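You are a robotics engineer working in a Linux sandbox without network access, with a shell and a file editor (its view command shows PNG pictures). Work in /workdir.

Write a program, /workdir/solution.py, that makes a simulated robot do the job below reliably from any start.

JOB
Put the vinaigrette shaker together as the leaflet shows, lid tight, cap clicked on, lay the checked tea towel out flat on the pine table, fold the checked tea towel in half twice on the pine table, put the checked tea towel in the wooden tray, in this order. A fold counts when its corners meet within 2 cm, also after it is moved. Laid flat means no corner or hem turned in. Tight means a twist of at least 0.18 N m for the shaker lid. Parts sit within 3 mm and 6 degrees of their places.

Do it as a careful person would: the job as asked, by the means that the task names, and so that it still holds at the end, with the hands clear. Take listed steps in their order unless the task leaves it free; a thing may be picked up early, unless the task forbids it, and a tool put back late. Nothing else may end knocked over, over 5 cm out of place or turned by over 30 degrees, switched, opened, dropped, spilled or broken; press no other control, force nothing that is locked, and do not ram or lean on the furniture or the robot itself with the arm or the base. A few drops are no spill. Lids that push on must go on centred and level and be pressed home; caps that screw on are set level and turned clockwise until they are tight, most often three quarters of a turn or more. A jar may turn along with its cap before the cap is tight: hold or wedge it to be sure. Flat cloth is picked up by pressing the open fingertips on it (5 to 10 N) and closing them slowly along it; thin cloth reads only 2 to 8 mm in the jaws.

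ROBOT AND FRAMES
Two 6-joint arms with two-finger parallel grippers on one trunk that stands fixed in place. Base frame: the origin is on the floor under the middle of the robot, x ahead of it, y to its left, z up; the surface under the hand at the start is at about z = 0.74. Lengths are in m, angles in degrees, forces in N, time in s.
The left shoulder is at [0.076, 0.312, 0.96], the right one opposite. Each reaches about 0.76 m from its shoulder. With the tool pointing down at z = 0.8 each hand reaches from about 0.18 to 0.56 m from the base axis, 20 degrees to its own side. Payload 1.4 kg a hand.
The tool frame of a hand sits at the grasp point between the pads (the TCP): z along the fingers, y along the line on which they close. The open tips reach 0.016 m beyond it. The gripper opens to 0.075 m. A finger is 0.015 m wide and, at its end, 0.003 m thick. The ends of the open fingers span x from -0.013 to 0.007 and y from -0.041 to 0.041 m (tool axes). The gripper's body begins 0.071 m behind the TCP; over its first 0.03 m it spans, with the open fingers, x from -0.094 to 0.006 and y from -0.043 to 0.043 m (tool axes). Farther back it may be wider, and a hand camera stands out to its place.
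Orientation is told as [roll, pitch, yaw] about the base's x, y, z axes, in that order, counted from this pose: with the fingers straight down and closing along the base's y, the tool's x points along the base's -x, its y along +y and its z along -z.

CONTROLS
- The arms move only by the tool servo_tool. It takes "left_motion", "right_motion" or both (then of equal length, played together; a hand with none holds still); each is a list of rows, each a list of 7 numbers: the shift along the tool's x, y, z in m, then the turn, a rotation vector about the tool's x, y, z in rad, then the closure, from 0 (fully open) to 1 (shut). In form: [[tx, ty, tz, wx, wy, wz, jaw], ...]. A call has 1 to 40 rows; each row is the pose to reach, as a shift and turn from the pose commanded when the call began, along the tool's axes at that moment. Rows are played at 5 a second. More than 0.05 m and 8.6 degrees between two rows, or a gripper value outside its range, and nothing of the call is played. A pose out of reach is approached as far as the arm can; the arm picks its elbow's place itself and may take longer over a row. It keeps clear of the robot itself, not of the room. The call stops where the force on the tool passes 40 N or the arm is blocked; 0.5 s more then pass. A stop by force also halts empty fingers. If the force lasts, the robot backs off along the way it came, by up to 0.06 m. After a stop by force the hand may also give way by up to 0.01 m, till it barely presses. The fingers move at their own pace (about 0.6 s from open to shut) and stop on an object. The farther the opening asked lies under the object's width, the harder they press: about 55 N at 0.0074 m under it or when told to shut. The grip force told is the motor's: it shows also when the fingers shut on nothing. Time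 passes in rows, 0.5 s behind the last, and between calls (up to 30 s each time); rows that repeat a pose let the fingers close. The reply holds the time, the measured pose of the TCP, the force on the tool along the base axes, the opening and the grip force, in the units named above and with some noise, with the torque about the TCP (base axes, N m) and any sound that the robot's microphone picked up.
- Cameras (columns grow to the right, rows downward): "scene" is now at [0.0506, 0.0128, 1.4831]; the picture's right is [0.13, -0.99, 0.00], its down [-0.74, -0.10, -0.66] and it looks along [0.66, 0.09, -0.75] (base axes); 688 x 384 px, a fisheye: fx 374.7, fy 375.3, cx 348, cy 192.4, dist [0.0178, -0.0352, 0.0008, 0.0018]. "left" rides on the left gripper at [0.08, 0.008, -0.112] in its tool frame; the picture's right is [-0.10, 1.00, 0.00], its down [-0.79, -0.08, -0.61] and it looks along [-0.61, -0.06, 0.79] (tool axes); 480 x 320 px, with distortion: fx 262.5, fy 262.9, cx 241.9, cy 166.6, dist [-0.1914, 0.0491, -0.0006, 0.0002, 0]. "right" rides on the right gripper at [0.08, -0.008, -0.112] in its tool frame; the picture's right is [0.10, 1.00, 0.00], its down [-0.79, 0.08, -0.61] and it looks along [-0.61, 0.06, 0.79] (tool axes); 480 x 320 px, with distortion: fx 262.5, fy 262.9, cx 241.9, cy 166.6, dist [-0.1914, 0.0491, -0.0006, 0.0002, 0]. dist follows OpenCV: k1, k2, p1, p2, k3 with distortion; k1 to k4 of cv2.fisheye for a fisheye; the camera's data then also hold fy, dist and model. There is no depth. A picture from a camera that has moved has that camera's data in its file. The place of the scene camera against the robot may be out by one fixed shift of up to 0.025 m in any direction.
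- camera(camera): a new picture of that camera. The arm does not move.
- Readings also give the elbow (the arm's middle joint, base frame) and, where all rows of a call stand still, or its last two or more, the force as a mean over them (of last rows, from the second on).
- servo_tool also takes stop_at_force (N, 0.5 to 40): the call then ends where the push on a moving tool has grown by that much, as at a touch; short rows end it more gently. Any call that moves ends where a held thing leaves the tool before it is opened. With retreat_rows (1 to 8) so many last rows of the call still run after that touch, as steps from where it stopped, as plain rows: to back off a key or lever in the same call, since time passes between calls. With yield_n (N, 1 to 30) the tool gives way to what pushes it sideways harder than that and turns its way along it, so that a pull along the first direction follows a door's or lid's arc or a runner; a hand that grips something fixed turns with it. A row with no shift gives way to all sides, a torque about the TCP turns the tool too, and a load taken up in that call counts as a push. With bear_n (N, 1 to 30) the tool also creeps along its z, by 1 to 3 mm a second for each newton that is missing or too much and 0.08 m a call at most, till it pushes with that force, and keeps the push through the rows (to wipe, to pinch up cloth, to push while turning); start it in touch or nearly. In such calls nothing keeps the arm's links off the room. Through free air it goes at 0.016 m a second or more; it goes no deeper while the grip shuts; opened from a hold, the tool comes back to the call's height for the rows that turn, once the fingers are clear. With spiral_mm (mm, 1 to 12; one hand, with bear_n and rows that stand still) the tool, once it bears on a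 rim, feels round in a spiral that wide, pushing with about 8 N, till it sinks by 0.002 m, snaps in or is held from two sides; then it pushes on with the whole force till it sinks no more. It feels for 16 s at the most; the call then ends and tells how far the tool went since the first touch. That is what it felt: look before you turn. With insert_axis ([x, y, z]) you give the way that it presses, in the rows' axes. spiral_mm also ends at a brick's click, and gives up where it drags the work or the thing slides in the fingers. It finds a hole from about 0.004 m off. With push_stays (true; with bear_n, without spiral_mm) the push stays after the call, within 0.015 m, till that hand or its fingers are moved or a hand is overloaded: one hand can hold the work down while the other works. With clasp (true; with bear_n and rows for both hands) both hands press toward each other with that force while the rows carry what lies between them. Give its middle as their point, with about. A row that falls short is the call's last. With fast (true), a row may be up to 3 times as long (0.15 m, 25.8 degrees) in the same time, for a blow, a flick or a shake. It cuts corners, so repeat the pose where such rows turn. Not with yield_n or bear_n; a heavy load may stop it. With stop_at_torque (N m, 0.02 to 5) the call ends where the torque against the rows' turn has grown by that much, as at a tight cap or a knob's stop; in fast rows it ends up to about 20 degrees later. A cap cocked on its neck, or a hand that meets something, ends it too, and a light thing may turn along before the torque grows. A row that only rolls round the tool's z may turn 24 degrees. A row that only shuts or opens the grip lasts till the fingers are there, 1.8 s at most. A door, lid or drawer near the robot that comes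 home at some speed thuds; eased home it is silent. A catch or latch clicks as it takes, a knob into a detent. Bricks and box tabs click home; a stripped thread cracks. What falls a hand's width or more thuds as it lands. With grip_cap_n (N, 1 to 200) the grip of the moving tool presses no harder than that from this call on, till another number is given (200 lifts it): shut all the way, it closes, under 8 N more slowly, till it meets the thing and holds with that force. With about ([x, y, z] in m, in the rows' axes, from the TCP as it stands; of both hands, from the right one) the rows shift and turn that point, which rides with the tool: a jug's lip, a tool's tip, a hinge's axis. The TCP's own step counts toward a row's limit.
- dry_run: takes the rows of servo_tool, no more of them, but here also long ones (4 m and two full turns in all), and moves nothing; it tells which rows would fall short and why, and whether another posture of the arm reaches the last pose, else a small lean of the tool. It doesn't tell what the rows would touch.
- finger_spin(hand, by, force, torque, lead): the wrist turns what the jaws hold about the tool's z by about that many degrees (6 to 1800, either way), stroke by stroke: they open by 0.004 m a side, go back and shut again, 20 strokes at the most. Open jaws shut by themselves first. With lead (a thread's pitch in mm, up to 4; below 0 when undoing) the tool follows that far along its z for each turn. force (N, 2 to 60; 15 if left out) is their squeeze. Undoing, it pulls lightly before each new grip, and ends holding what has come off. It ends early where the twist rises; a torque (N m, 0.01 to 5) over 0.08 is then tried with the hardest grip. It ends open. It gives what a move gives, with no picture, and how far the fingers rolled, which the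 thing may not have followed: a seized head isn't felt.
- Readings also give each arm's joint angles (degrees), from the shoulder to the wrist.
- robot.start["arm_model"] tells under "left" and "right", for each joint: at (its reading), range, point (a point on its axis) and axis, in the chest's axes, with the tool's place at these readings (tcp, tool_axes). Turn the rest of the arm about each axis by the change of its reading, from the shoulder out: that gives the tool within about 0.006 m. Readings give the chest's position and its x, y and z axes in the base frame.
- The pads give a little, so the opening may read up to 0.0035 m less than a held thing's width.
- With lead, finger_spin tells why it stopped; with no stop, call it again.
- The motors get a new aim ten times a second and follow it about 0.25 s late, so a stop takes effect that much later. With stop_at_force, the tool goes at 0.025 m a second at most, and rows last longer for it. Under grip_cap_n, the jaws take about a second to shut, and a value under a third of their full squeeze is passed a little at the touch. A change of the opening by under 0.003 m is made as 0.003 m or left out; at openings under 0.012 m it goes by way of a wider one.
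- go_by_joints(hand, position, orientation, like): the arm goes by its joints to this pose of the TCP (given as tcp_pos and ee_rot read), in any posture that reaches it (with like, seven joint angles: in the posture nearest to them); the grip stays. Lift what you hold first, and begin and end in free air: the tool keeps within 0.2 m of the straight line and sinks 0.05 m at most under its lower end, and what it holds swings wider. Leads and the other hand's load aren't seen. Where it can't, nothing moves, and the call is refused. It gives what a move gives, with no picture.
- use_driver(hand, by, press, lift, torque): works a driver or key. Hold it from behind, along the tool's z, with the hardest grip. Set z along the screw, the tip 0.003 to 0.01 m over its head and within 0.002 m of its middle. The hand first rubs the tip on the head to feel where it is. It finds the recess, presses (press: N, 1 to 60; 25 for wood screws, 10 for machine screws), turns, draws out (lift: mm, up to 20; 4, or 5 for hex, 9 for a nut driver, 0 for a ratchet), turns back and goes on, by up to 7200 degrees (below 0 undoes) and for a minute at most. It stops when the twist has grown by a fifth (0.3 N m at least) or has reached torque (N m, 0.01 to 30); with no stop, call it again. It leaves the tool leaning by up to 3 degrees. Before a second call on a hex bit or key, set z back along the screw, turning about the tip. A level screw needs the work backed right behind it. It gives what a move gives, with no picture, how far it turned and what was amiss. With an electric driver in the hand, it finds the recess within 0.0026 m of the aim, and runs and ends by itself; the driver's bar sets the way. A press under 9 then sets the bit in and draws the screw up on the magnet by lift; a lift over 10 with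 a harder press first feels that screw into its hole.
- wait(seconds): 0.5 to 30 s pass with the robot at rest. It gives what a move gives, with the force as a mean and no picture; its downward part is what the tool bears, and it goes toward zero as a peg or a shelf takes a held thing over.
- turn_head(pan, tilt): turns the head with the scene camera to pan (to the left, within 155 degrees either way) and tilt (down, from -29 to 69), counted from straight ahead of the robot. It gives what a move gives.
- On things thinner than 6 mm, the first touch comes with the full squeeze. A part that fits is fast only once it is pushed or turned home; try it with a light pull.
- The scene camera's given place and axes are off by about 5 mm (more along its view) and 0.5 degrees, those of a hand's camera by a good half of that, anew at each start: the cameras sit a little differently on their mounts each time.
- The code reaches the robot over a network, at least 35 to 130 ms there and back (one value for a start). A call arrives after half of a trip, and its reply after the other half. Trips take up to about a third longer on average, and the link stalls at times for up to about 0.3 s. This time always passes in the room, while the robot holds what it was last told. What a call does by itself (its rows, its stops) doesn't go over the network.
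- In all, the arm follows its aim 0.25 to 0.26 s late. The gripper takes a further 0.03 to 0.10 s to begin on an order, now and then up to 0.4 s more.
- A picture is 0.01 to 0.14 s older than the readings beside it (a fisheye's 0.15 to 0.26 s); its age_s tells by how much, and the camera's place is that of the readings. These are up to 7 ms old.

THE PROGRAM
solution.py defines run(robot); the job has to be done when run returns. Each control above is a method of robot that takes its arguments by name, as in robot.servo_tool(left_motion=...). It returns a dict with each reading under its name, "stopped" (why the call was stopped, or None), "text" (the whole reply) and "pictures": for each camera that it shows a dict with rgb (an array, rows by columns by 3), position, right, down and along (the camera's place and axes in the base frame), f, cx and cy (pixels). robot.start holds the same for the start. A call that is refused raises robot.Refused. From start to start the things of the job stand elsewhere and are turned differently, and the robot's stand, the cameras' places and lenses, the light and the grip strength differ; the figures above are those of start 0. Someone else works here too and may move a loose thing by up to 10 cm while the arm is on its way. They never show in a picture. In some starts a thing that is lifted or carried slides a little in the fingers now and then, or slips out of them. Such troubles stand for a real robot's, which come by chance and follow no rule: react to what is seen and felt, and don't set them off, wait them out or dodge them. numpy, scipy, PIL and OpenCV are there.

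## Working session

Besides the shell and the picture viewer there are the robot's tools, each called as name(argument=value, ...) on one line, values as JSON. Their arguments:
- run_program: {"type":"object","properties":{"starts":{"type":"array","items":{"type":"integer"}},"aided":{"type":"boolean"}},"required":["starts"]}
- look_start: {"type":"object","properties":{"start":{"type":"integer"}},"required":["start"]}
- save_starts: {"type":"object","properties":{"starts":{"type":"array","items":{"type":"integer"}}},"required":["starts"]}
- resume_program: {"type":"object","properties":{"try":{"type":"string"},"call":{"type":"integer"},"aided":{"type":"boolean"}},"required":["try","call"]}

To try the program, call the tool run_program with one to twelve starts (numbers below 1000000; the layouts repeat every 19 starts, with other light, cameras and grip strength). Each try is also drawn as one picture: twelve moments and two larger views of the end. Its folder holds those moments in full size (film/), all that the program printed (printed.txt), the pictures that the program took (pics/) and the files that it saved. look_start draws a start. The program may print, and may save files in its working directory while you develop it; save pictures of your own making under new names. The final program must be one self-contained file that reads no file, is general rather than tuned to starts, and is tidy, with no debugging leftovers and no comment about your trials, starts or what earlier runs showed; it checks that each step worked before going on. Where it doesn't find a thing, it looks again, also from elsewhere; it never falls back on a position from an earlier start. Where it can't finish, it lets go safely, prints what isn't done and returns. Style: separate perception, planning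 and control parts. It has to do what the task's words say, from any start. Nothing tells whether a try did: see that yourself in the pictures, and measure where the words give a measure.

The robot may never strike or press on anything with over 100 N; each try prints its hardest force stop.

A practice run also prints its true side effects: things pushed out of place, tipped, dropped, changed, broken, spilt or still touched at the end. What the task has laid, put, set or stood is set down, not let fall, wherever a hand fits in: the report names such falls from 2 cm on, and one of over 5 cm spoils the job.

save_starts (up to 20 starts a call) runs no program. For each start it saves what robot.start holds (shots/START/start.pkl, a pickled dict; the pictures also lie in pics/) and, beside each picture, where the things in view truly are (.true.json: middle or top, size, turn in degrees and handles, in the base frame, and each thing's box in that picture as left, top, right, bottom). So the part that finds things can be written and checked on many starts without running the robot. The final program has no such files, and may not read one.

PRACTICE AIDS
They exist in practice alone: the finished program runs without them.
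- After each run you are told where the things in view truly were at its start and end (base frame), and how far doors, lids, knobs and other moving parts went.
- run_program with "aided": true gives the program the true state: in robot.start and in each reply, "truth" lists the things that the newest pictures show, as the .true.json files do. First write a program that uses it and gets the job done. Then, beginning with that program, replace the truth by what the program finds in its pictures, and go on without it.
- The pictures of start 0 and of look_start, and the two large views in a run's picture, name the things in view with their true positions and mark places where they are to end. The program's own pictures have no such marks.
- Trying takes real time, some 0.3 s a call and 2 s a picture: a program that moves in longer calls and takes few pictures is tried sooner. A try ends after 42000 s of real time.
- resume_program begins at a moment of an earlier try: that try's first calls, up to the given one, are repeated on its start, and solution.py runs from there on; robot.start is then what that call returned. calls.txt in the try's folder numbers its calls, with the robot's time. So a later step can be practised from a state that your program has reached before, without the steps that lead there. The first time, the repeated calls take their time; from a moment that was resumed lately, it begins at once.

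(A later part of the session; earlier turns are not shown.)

run_program(starts=[114,115,116,117,118,120,121,123,126,128,130,132], aided=true)

```text
start 114: the program ran to its end; ended at 1857 s after 879 calls; force stops 0; side effects: none; picture: runs/105_start114/film.png
truly, at the start (base frame, m): vinaigrette shaker middle [0.379, 0.209, 0.807], turned 16.0 degrees; strainer insert middle [0.478, 0.251, 0.754], turned 120.0 degrees; shaker lid middle [0.338, 0.304, 0.766], turned -9.0 degrees; spout cap middle [0.278, 0.161, 0.753], turned -159.0 degrees; checked tea towel middle [0.366, -0.056, 0.764], its own corners [[0.399, -0.111, 0.741], [0.241, -0.029, 0.741], [0.31, -0.112, 0.751], [0.552, -0.01, 0.741]], 16% lying open; pine table top [0.535, -0.1, 0.74], turned -90.0 degrees; linen tray top [0.347, -0.467, 0.745], turned -91.0 degrees; prep board middle [0.356, 0.25, 0.743], turned -92.0 degrees
truly, at the end (base frame, m): vinaigrette shaker middle [0.38, 0.449, 0.8], turned 134.0 degrees; shaker lid middle [0.38, 0.449, 0.862], turned 118.0 degrees; spout cap middle [0.435, -0.332, 0.749], turned 41.0 degrees; checked tea towel middle [0.345, -0.469, 0.751], its own corners [[0.225, -0.371, 0.749], [0.239, -0.385, 0.746], [0.234, -0.394, 0.763], [0.235, -0.384, 0.755]], 25% lying open; pine table top [0.535, -0.1, 0.74], turned -90.0 degrees; linen tray top [0.347, -0.467, 0.745], turned -91.0 degrees; wooden tray middle [0.347, -0.467, 0.755], turned -91.0 degrees; prep board middle [0.356, 0.25, 0.743], turned -92.0 degrees
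[46] TROUBLE put the strainer in stopped in row 9 (left hand): the held thing left the tool; the comman
[112] TROUBLE put the strainer in stopped in row 6 (left hand): the held thing left the tool; the comman
[254] TROUBLE tighten the lid stopped in row 7 (left hand): the held thing left the tool; the comman
[391] TROUBLE click the cap on the cap catches on the rim
[462] TROUBLE click the cap on the cap catches on the rim
[530] TROUBLE click the cap on the cap catches on the rim
[557] TROUBLE click the cap on the cap is no longer where it was
[817] fold1 [367, 251] uv [[11, -10], [0, 0], [-352, -1], [-330, -10]] z [8, 10, 8, 8] max 363
[846] fold2 [189, 257] uv [[-1, -13], [20, 2], [0, 0], [14, -3]] z [1, 1, 19, 7] max 27
[879] stowed uv [[-24, -7], [-8, 6], [0, 0], [-10, 2]] z [9, 6, 23, 15] max 28
real 2899 calls 879

start 115: the program ran to its end; ended at 1141 s after 499 calls; force stops 0; side effects: none; picture: runs/105_start115/film.png
truly, at the start (base frame, m): vinaigrette shaker middle [0.393, 0.081, 0.8], turned 98.0 degrees; strainer insert middle [0.446, 0.343, 0.754], turned -79.0 degrees; shaker lid middle [0.354, 0.296, 0.766], turned 171.0 degrees; spout cap middle [0.211, 0.14, 0.748], turned 157.0 degrees; checked tea towel middle [0.355, -0.118, 0.766], its own corners [[0.364, -0.182, 0.741], [0.237, -0.065, 0.741], [0.257, -0.157, 0.745], [0.544, -0.13, 0.741]], 17% lying open; pine table top [0.535, -0.1, 0.74], turned -90.0 degrees; linen tray top [0.325, -0.437, 0.745], turned -100.0 degrees; prep board middle [0.402, 0.265, 0.743], turned -97.0 degrees; wooden tray middle [0.325, -0.437, 0.755], turned -100.0 degrees
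truly, at the end (base frame, m): vinaigrette shaker middle [0.393, 0.105, 0.768], turned 96.0 degrees; strainer insert middle [0.404, 0.411, 0.747], turned -45.0 degrees; shaker lid middle [0.374, 0.255, 0.766], turned 25.0 degrees; spout cap middle [0.344, -0.039, 0.753], turned 80.0 degrees; checked tea towel middle [0.28, -0.055, 0.75], its own corners [[0.246, -0.353, 0.767], [0.434, 0.043, 0.741], [0.304, 0.241, 0.757], [0.348, -0.082, 0.754]], 37% lying open; pine table top [0.535, -0.1, 0.74], turned -90.0 degrees; linen tray top [0.325, -0.437, 0.745], turned -100.0 degrees; wooden tray middle [0.325, -0.437, 0.755], turned -100.0 degrees; prep board middle [0.402, 0.265, 0.743], turned -97.0 degrees
[147] TROUBLE put the strainer in there is no way to set the strainer down
[173] TROUBLE put the strainer in the strainer is no longer where it was
[201] TROUBLE put the strainer in the strainer is no longer where it was
[214] TROUBLE put the strainer in the strainer is no longer where it was
While laying the towel out: the left hand has no hold on the towel.
[499]              ~~~~~^^^^^^^^^^^^^^^^^^^^^^^^^^^^^^^^^^^^^
  File "solution.py", line 3081, in towel
    S=job.spread(rounds); mark('flat',job); folds(other(job,Folder),S); stow(other(job,Stower))
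  File "solution.py", line 2821, in spread
    raise Trouble("the towel does not come to lie flat")
<run_path>.Trouble: the towel does not come to lie flat

real 2056 calls 499

start 116: the program ran to its end; ended at 1142 s after 465 calls; force stops 0; side effects: none; picture: runs/105_start116/film.png
truly, at the start (base frame, m): vinaigrette shaker middle [0.562, 0.237, 0.768], turned 83.0 degrees; strainer insert middle [0.364, 0.342, 0.754], turned 13.0 degrees; shaker lid middle [0.264, 0.346, 0.766], turned -23.0 degrees; spout cap middle [0.333, 0.216, 0.755], turned -74.0 degrees; checked tea towel middle [0.435, -0.066, 0.766], its own corners [[0.465, -0.124, 0.741], [0.314, -0.036, 0.741], [0.35, -0.122, 0.741], [0.614, -0.011, 0.741]], 16% lying open; pine table top [0.535, -0.05, 0.74], turned -90.0 degrees; linen tray top [0.325, -0.364, 0.745], turned -98.0 degrees; prep board middle [0.36, 0.299, 0.743], turned -93.0 degrees; wooden tray middle [0.325, -0.364, 0.755], turned -98.0 degrees
truly, at the end (base frame, m): vinaigrette shaker middle [0.353, 0.123, 0.768], turned 84.0 degrees; strainer insert middle [0.317, 0.056, 0.747], turned -174.0 degrees; shaker lid middle [0.212, 0.103, 0.759], turned -12.0 degrees; checked tea towel middle [0.514, 0.025, 0.749], its own corners [[0.389, 0.072, 0.801], [0.555, -0.234, 0.763], [0.338, -0.05, 0.751], [0.529, 0.273, 0.747]], 47% lying open; pine table top [0.535, -0.05, 0.74], turned -90.0 degrees; linen tray top [0.325, -0.364, 0.745], turned -98.0 degrees; wooden tray middle [0.325, -0.364, 0.755], turned -98.0 degrees; prep board middle [0.36, 0.299, 0.743], turned -93.0 degrees
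[155] TROUBLE put the strainer in the strainer is no longer where it was
[168] TROUBLE put the strainer in the strainer is no longer where it was
[181] TROUBLE put the strainer in the strainer is no longer where it was
[194] TROUBLE put the strainer in the strainer is no longer where it was
[465]              ~~~~~^^^^^^^^^^^^^^^^^^^^^^^^^^^^^^^^^^^^^
  File "solution.py", line 3081, in towel
    S=job.spread(rounds); mark('flat',job); folds(other(job,Folder),S); stow(other(job,Stower))
  File "solution.py", line 2821, in spread
    raise Trouble("the towel does not come to lie flat")
<run_path>.Trouble: the towel does not come to lie flat

real 2308 calls 465

start 117: the program ran to its end; ended at 1274 s after 575 calls; force stops 0; side effects: none; picture: runs/105_start117/film.png
truly, at the start (base frame, m): vinaigrette shaker middle [0.383, 0.075, 0.8], turned 28.0 degrees; strainer insert middle [0.372, 0.317, 0.754], turned -95.0 degrees; shaker lid middle [0.294, 0.274, 0.766], turned 91.0 degrees; spout cap middle [0.286, 0.131, 0.748], turned -99.0 degrees; checked tea towel middle [0.397, -0.12, 0.766], its own corners [[0.423, -0.182, 0.741], [0.279, -0.088, 0.741], [0.319, -0.183, 0.746], [0.595, -0.111, 0.741]], 15% lying open; pine table top [0.535, -0.1, 0.74], turned -90.0 degrees; linen tray top [0.35, -0.468, 0.745], turned -90.0 degrees; prep board middle [0.355, 0.25, 0.743], turned -90.0 degrees; wooden tray middle [0.35, -0.468, 0.755], turned -90.0 degrees
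truly, at the end (base frame, m): vinaigrette shaker middle [0.378, 0.454, 0.8], turned 117.0 degrees; shaker lid middle [0.378, 0.454, 0.862], turned 76.0 degrees; spout cap middle [0.378, 0.454, 0.878], turned -8.0 degrees; checked tea towel middle [0.341, -0.452, 0.75], its own corners [[0.221, -0.367, 0.753], [0.223, -0.363, 0.752], [0.257, -0.365, 0.78], [0.223, -0.378, 0.746]], 26% lying open; pine table top [0.535, -0.1, 0.74], turned -90.0 degrees; linen tray top [0.351, -0.472, 0.745], turned -90.0 degrees; wooden tray middle [0.351, -0.472, 0.755], turned -90.0 degrees; prep board middle [0.359, 0.257, 0.743], turned -91.0 degrees
[99] TROUBLE put the lid on the lid is no longer where it was
[513] fold1 [377, 252] uv [[-335, -13], [-280, 25], [37, 5], [0, 0]] z [1, 1, 7, 27] max 372
[544] fold2 [196, 252] uv [[0, 0], [19, -6], [-8, 25], [60, 0]] z [1, 1, 1, 1] max 72
[575] stowed uv [[-3, -36], [-6, -33], [0, 0], [8, -35]] z [13, 12, 40, 6] max 50
real 2189 calls 575

start 118: the program ran to its end; ended at 1722 s after 773 calls; force stops 0; side effects: none; picture: runs/105_start118/film.png
truly, at the start (base frame, m): vinaigrette shaker middle [0.57, 0.222, 0.767], turned 89.0 degrees; strainer insert middle [0.386, 0.317, 0.754], turned -179.0 degrees; shaker lid middle [0.357, 0.236, 0.766], turned 172.0 degrees; spout cap middle [0.298, 0.166, 0.755], turned 30.0 degrees; checked tea towel middle [0.369, -0.174, 0.766], its own corners [[0.394, -0.236, 0.741], [0.241, -0.13, 0.741], [0.279, -0.227, 0.749], [0.556, -0.156, 0.741]], 17% lying open; pine table top [0.535, -0.1, 0.74], turned -90.0 degrees; linen tray top [0.345, -0.468, 0.745], turned -90.0 degrees; prep board middle [0.355, 0.25, 0.743], turned -90.0 degrees; wooden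 tray middle [0.345, -0.468, 0.755], turned -90.0 degrees
truly, at the end (base frame, m): vinaigrette shaker middle [0.373, 0.448, 0.8], turned -130.0 degrees; shaker lid middle [0.373, 0.448, 0.862], turned 163.0 degrees; spout cap middle [0.378, 0.448, 0.884], turned 112.0 degrees; checked tea towel middle [0.34, -0.461, 0.75], its own corners [[0.217, -0.385, 0.758], [0.232, -0.375, 0.751], [0.241, -0.356, 0.771], [0.222, -0.374, 0.746]], 27% lying open; pine table top [0.535, -0.1, 0.74], turned -90.0 degrees; linen tray top [0.345, -0.468, 0.745], turned -90.0 degrees; wooden tray middle [0.345, -0.468, 0.755], turned -90.0 degrees; prep board middle [0.359, 0.271, 0.743], turned -97.0 degrees
[321] TROUBLE click the cap on the cap does not go home
[360] TROUBLE click the cap on the cap cannot be made out
[411] TROUBLE click the cap on the cap cannot be made out
[462] TROUBLE click the cap on the cap cannot be made out
[705] fold1 [361, 249] uv [[-359, -8], [-353, 1], [0, 0], [-4, -9]] z [5, 1, 6, 5] max 359
[735] fold2 [205, 249] uv [[0, 0], [1, 14], [-3, 23], [8, 2]] z [8, 3, 1, 1] max 24
[773] stowed uv [[25, -28], [17, -12], [0, 0], [15, -21]] z [18, 11, 31, 6] max 40
real 2629 calls 773

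start 120: the program ran to its end; ended at 1144 s after 486 calls; force stops 0; side effects: none; picture: runs/105_start120/film.png
truly, at the start (base frame, m): vinaigrette shaker middle [0.508, 0.12, 0.767], turned 39.0 degrees; strainer insert middle [0.455, 0.32, 0.754], turned -33.0 degrees; shaker lid middle [0.29, 0.324, 0.766], turned -97.0 degrees; spout cap middle [0.221, 0.067, 0.748], turned 73.0 degrees; checked tea towel middle [0.349, -0.117, 0.767], its own corners [[0.371, -0.176, 0.741], [0.233, -0.066, 0.741], [0.272, -0.164, 0.75], [0.537, -0.09, 0.741]], 16% lying open; pine table top [0.535, -0.1, 0.74], turned -90.0 degrees; linen tray top [0.353, -0.488, 0.745], turned -108.0 degrees; prep board middle [0.346, 0.282, 0.743], turned -97.0 degrees
truly, at the end (base frame, m): vinaigrette shaker middle [0.398, 0.162, 0.768], turned 96.0 degrees; strainer insert middle [0.23, 0.065, 0.747], turned -106.0 degrees; spout cap middle [0.194, 0.054, 0.748], turned 54.0 degrees; checked tea towel middle [0.306, -0.028, 0.754], its own corners [[0.246, -0.319, 0.744], [0.324, 0.124, 0.741], [0.249, 0.219, 0.749], [0.446, -0.172, 0.741]], 40% lying open; pine table top [0.535, -0.1, 0.74], turned -90.0 degrees; linen tray top [0.353, -0.488, 0.745], turned -108.0 degrees; wooden tray middle [0.353, -0.488, 0.755], turned -108.0 degrees; prep board middle [0.346, 0.282, 0.743], turned -97.0 degrees
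[178] TROUBLE put the strainer in there is no way to take the strainer
[189] TROUBLE put the strainer in there is no way to take the strainer
[200] TROUBLE put the strainer in there is no way to take the strainer
[211] TROUBLE put the strainer in there is no way to take the strainer
[486]              ~~~~~^^^^^^^^^^^^^^^^^^^^^^^^^^^^^^^^^^^^^
  File "solution.py", line 3081, in towel
    S=job.spread(rounds); mark('flat',job); folds(other(job,Folder),S); stow(other(job,Stower))
  File "solution.py", line 2821, in spread
    raise Trouble("the towel does not come to lie flat")
<run_path>.Trouble: the towel does not come to lie flat

real 2270 calls 486

start 121: the program ran to its end; ended at 1019 s after 435 calls; force stops 0; side effects: none; picture: runs/105_start121/film.png
truly, at the start (base frame, m): vinaigrette shaker middle [0.412, 0.199, 0.807], turned 68.0 degrees; strainer insert middle [0.397, 0.331, 0.754], turned -109.0 degrees; shaker lid middle [0.308, 0.271, 0.766], turned 86.0 degrees; spout cap middle [0.28, 0.192, 0.753], turned -58.0 degrees; checked tea towel middle [0.34, -0.112, 0.767], its own corners [[0.363, -0.172, 0.741], [0.219, -0.064, 0.741], [0.258, -0.163, 0.745], [0.501, -0.062, 0.741]], 16% lying open; pine table top [0.535, -0.1, 0.74], turned -90.0 degrees; linen tray top [0.331, -0.417, 0.745], turned -102.0 degrees; prep board middle [0.312, 0.282, 0.743], turned -100.0 degrees; wooden tray middle [0.331, -0.417, 0.755], turned -102.0 degrees
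truly, at the end (base frame, m): vinaigrette shaker middle [0.412, -0.194, 0.768], turned 81.0 degrees; strainer insert middle [0.276, 0.262, 0.754], turned -48.0 degrees; shaker lid middle [0.27, 0.339, 0.767], turned -43.0 degrees; spout cap middle [0.462, 0.224, 0.753], turned -101.0 degrees; checked tea towel middle [0.511, -0.067, 0.75], its own corners [[0.588, 0.215, 0.741], [0.303, -0.114, 0.741], [0.518, -0.325, 0.741], [0.476, 0.032, 0.741]], 50% lying open; pine table top [0.535, -0.1, 0.74], turned -90.0 degrees; linen tray top [0.331, -0.417, 0.745], turned -102.0 degrees; wooden tray middle [0.331, -0.417, 0.755], turned -102.0 degrees; prep board middle [0.312, 0.286, 0.743], turned -100.0 degrees
[154] TROUBLE put the strainer in there is no way to take the strainer
[165] TROUBLE put the strainer in there is no way to take the strainer
[176] TROUBLE put the strainer in there is no way to take the strainer
[187] TROUBLE put the strainer in there is no way to take the strainer
While laying the towel out: the right hand has no hold on the towel.
[435]              ~~~~~^^^^^^^^^^^^^^^^^^^^^^^^^^^^^^^^^^^^^
  File "solution.py", line 3081, in towel
    S=job.spread(rounds); mark('flat',job); folds(other(job,Folder),S); stow(other(job,Stower))
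  File "solution.py", line 2821, in spread
    raise Trouble("the towel does not come to lie flat")
<run_path>.Trouble: the towel does not come to lie flat

real 2059 calls 435

start 123: the program ran to its end; ended at 1223 s after 556 calls; force stops 0; side effects: none; picture: runs/105_start123/film.png
truly, at the start (base frame, m): vinaigrette shaker middle [0.513, 0.185, 0.8], turned -138.0 degrees; strainer insert middle [0.443, 0.354, 0.754], turned 168.0 degrees; shaker lid middle [0.257, 0.418, 0.765], turned -116.0 degrees; spout cap middle [0.306, 0.14, 0.748], turned -28.0 degrees; checked tea towel middle [0.383, -0.037, 0.763], its own corners [[0.408, -0.098, 0.741], [0.269, 0.015, 0.741], [0.307, -0.087, 0.75], [0.577, -0.024, 0.741]], 17% lying open; pine table top [0.535, 0.0, 0.74], turned -90.0 degrees; linen tray top [0.328, -0.369, 0.745], turned -92.0 degrees; prep board middle [0.355, 0.338, 0.743], turned -97.0 degrees; wooden tray middle [0.328, -0.369, 0.755], turned -92.0 degrees
truly, at the end (base frame, m): vinaigrette shaker middle [0.301, 0.54, 0.8], turned 17.0 degrees; shaker lid middle [0.301, 0.54, 0.862], turned -46.0 degrees; spout cap middle [0.301, 0.54, 0.878], turned 62.0 degrees; checked tea towel middle [0.32, -0.369, 0.749], its own corners [[0.185, -0.296, 0.75], [0.213, -0.271, 0.756], [0.218, -0.27, 0.749], [0.21, -0.283, 0.746]], 27% lying open; pine table top [0.535, 0.0, 0.74], turned -90.0 degrees; linen tray top [0.328, -0.369, 0.745], turned -92.0 degrees; wooden tray middle [0.328, -0.369, 0.755], turned -92.0 degrees; prep board middle [0.358, 0.341, 0.743], turned -97.0 degrees
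[142] TROUBLE put the lid on the bottle with the strainer is no longer where it was
[492] fold1 [363, 251] uv [[0, 0], [1, 7], [357, 8], [356, 5]] z [5, 1, 1, 2] max 357
[525] fold2 [196, 258] uv [[0, 0], [-23, 26], [-21, 32], [1, 22]] z [6, 4, 2, 2] max 38
[556] stowed uv [[4, -37], [0, 0], [2, 5], [8, -9]] z [10, 16, 9, 6] max 42
real 2125 calls 556

start 126: the program ran to its end; ended at 1301 s after 544 calls; force stops 0; side effects: none; picture: runs/105_start126/film.png
truly, at the start (base frame, m): vinaigrette shaker middle [0.509, 0.074, 0.767], turned -155.0 degrees; strainer insert middle [0.448, 0.303, 0.754], turned 159.0 degrees; shaker lid middle [0.282, 0.337, 0.766], turned -8.0 degrees; spout cap middle [0.346, 0.157, 0.753], turned 35.0 degrees; checked tea towel middle [0.399, -0.082, 0.766], its own corners [[0.431, -0.14, 0.741], [0.279, -0.05, 0.741], [0.314, -0.144, 0.741], [0.57, -0.023, 0.741]], 16% lying open; pine table top [0.535, -0.1, 0.74], turned -90.0 degrees; linen tray top [0.352, -0.455, 0.745], turned -83.0 degrees; prep board middle [0.36, 0.251, 0.743], turned -91.0 degrees; wooden tray middle [0.352, -0.455, 0.755], turned -83.0 degrees
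truly, at the end (base frame, m): vinaigrette shaker middle [0.375, 0.452, 0.8], turned -110.0 degrees; shaker lid middle [0.375, 0.452, 0.862], turned -94.0 degrees; spout cap middle [0.375, 0.452, 0.878], turned 152.0 degrees; checked tea towel middle [0.312, -0.048, 0.752], its own corners [[0.384, -0.217, 0.741], [0.34, 0.177, 0.771], [0.277, 0.154, 0.741], [0.261, -0.318, 0.746]], 46% lying open; pine table top [0.535, -0.1, 0.74], turned -90.0 degrees; linen tray top [0.352, -0.455, 0.745], turned -83.0 degrees; wooden tray middle [0.352, -0.455, 0.755], turned -83.0 degrees; prep board middle [0.36, 0.251, 0.743], turned -91.0 degrees
[544]              ~~~~~^^^^^^^^^^^^^^^^^^^^^^^^^^^^^^^^^^^^^
  File "solution.py", line 3081, in towel
    S=job.spread(rounds); mark('flat',job); folds(other(job,Folder),S); stow(other(job,Stower))
  File "solution.py", line 2821, in spread
    raise Trouble("the towel does not come to lie flat")
<run_path>.Trouble: the towel does not come to lie flat

real 2469 calls 544

start 128: the program ran to its end; ended at 1186 s after 536 calls; force stops 0; side effects: checked towel is still touched; picture: runs/105_start128/film.png
truly, at the start (base frame, m): vinaigrette shaker middle [0.465, 0.147, 0.807], turned 35.0 degrees; strainer insert middle [0.414, 0.263, 0.754], turned -36.0 degrees; shaker lid middle [0.304, 0.223, 0.766], turned -93.0 degrees; spout cap middle [0.31, 0.013, 0.748], turned -18.0 degrees; checked tea towel middle [0.363, -0.129, 0.768], its own corners [[0.392, -0.19, 0.741], [0.242, -0.096, 0.741], [0.293, -0.183, 0.745], [0.542, -0.084, 0.741]], 16% lying open; pine table top [0.535, -0.15, 0.74], turned -90.0 degrees; linen tray top [0.32, -0.508, 0.745], turned -90.0 degrees; prep board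 middle [0.362, 0.185, 0.743], turned -93.0 degrees; wooden tray middle [0.32, -0.508, 0.755], turned -90.0 degrees
truly, at the end (base frame, m): vinaigrette shaker middle [0.396, 0.402, 0.8], turned 99.0 degrees; shaker lid middle [0.396, 0.402, 0.862], turned -74.0 degrees; spout cap middle [0.396, 0.402, 0.878], turned 48.0 degrees; checked tea towel middle [0.403, -0.128, 0.742], its own corners [[0.564, 0.124, 0.748], [0.582, -0.36, 0.743], [0.244, -0.384, 0.741], [0.224, 0.112, 0.741]], 95% lying open; pine table top [0.535, -0.15, 0.74], turned -90.0 degrees; linen tray top [0.32, -0.508, 0.745], turned -90.0 degrees; wooden tray middle [0.32, -0.508, 0.755], turned -90.0 degrees; prep board middle [0.364, 0.19, 0.743], turned -95.0 degrees
[536] play(tracks, **options)
           ~~~~~~~~~^^^^^^^^^^^^^^^^^^^
  File "solution.py", line 1957, in play
    if self._servo(list(batch), motions, options):
       ~~~~~~~~~~~^^^^^^^^^^^^^^^^^^^^^^^^^^^^^^^
  File "solution.py", line 1975, in _servo
    raise Trouble("the arm fell short of its way")
<run_path>.Trouble: the arm fell short of its way

real 2319 calls 536

start 130: the program ran to its end; ended at 1162 s after 550 calls; force stops 0; side effects: none; picture: runs/105_start130/film.png
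truly, at the start (base frame, m): vinaigrette shaker middle [0.387, -0.028, 0.8], turned 142.0 degrees; strainer insert middle [0.367, 0.234, 0.754], turned -14.0 degrees; shaker lid middle [0.485, 0.213, 0.764], turned -16.0 degrees; spout cap middle [0.331, 0.096, 0.755], turned 177.0 degrees; checked tea towel middle [0.419, -0.219, 0.763], its own corners [[0.443, -0.275, 0.741], [0.299, -0.169, 0.741], [0.334, -0.27, 0.749], [0.61, -0.188, 0.742]], 17% lying open; pine table top [0.535, -0.2, 0.74], turned -90.0 degrees; linen tray top [0.336, -0.552, 0.745], turned -80.0 degrees; prep board middle [0.353, 0.152, 0.743], turned -91.0 degrees
truly, at the end (base frame, m): vinaigrette shaker middle [0.406, 0.351, 0.8], turned 116.0 degrees; shaker lid middle [0.406, 0.351, 0.862], turned -74.0 degrees; spout cap middle [0.406, 0.351, 0.878], turned -143.0 degrees; checked tea towel middle [0.518, -0.143, 0.747], its own corners [[0.528, 0.08, 0.742], [0.385, -0.211, 0.742], [0.519, -0.447, 0.742], [0.366, -0.047, 0.741]], 40% lying open; pine table top [0.535, -0.2, 0.74], turned -90.0 degrees; linen tray top [0.336, -0.552, 0.745], turned -80.0 degrees; wooden tray middle [0.336, -0.552, 0.755], turned -80.0 degrees
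[550]              ~~~~~^^^^^^^^^^^^^^^^^^^^^^^^^^^^^^^^^^^^^
  File "solution.py", line 3081, in towel
    S=job.spread(rounds); mark('flat',job); folds(other(job,Folder),S); stow(other(job,Stower))
  File "solution.py", line 2821, in spread
    raise Trouble("the towel does not come to lie flat")
<run_path>.Trouble: the towel does not come to lie flat

real 2457 calls 550

start 132: the program ran to its end; ended at 2373 s after 1026 calls; force stops 0; side effects: none; picture: runs/105_start132/film.png
truly, at the start (base frame, m): vinaigrette shaker middle [0.419, 0.075, 0.807], turned 136.0 degrees; strainer insert middle [0.47, 0.217, 0.754], turned -52.0 degrees; shaker lid middle [0.308, 0.17, 0.766], turned 96.0 degrees; spout cap middle [0.291, -0.061, 0.748], turned 94.0 degrees; checked tea towel middle [0.359, -0.156, 0.766], its own corners [[0.372, -0.222, 0.741], [0.252, -0.096, 0.741], [0.272, -0.195, 0.744], [0.553, -0.143, 0.742]], 16% lying open; pine table top [0.535, -0.2, 0.74], turned -90.0 degrees; linen tray top [0.344, -0.559, 0.745], turned -75.0 degrees; prep board middle [0.355, 0.15, 0.743], turned -90.0 degrees
truly, at the end (base frame, m): vinaigrette shaker middle [0.399, 0.346, 0.8], turned -98.0 degrees; shaker lid middle [0.399, 0.346, 0.862], turned 31.0 degrees; spout cap middle [0.383, 0.13, 0.76], turned -166.0 degrees; checked tea towel middle [0.411, -0.161, 0.742], its own corners [[0.245, 0.078, 0.76], [0.239, -0.408, 0.741], [0.588, -0.401, 0.747], [0.544, 0.067, 0.741]], 96% lying open; pine table top [0.535, -0.2, 0.74], turned -90.0 degrees; linen tray top [0.344, -0.559, 0.745], turned -75.0 degrees; wooden tray middle [0.344, -0.559, 0.755], turned -75.0 degrees; prep board middle [0.372, 0.167, 0.743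], turned -94.0 degrees
[569] TROUBLE click the cap on the cap cannot be made out
[622] TROUBLE click the cap on the cap cannot be made out
[674] TROUBLE click the cap on the cap cannot be made out
[725] TROUBLE click the cap on the cap cannot be made out
[1026]              ~~~~~^^^^^^^^^^^^^^^^^^^^^^^^^^^^^^^^^^^^^
  File "solution.py", line 3081, in towel
    S=job.spread(rounds); mark('flat',job); folds(other(job,Folder),S); stow(other(job,Stower))
  File "solution.py", line 2821, in spread
    raise Trouble("the towel does not come to lie flat")
<run_path>.Trouble: the towel does not come to lie flat

real 3091 calls 1026
```

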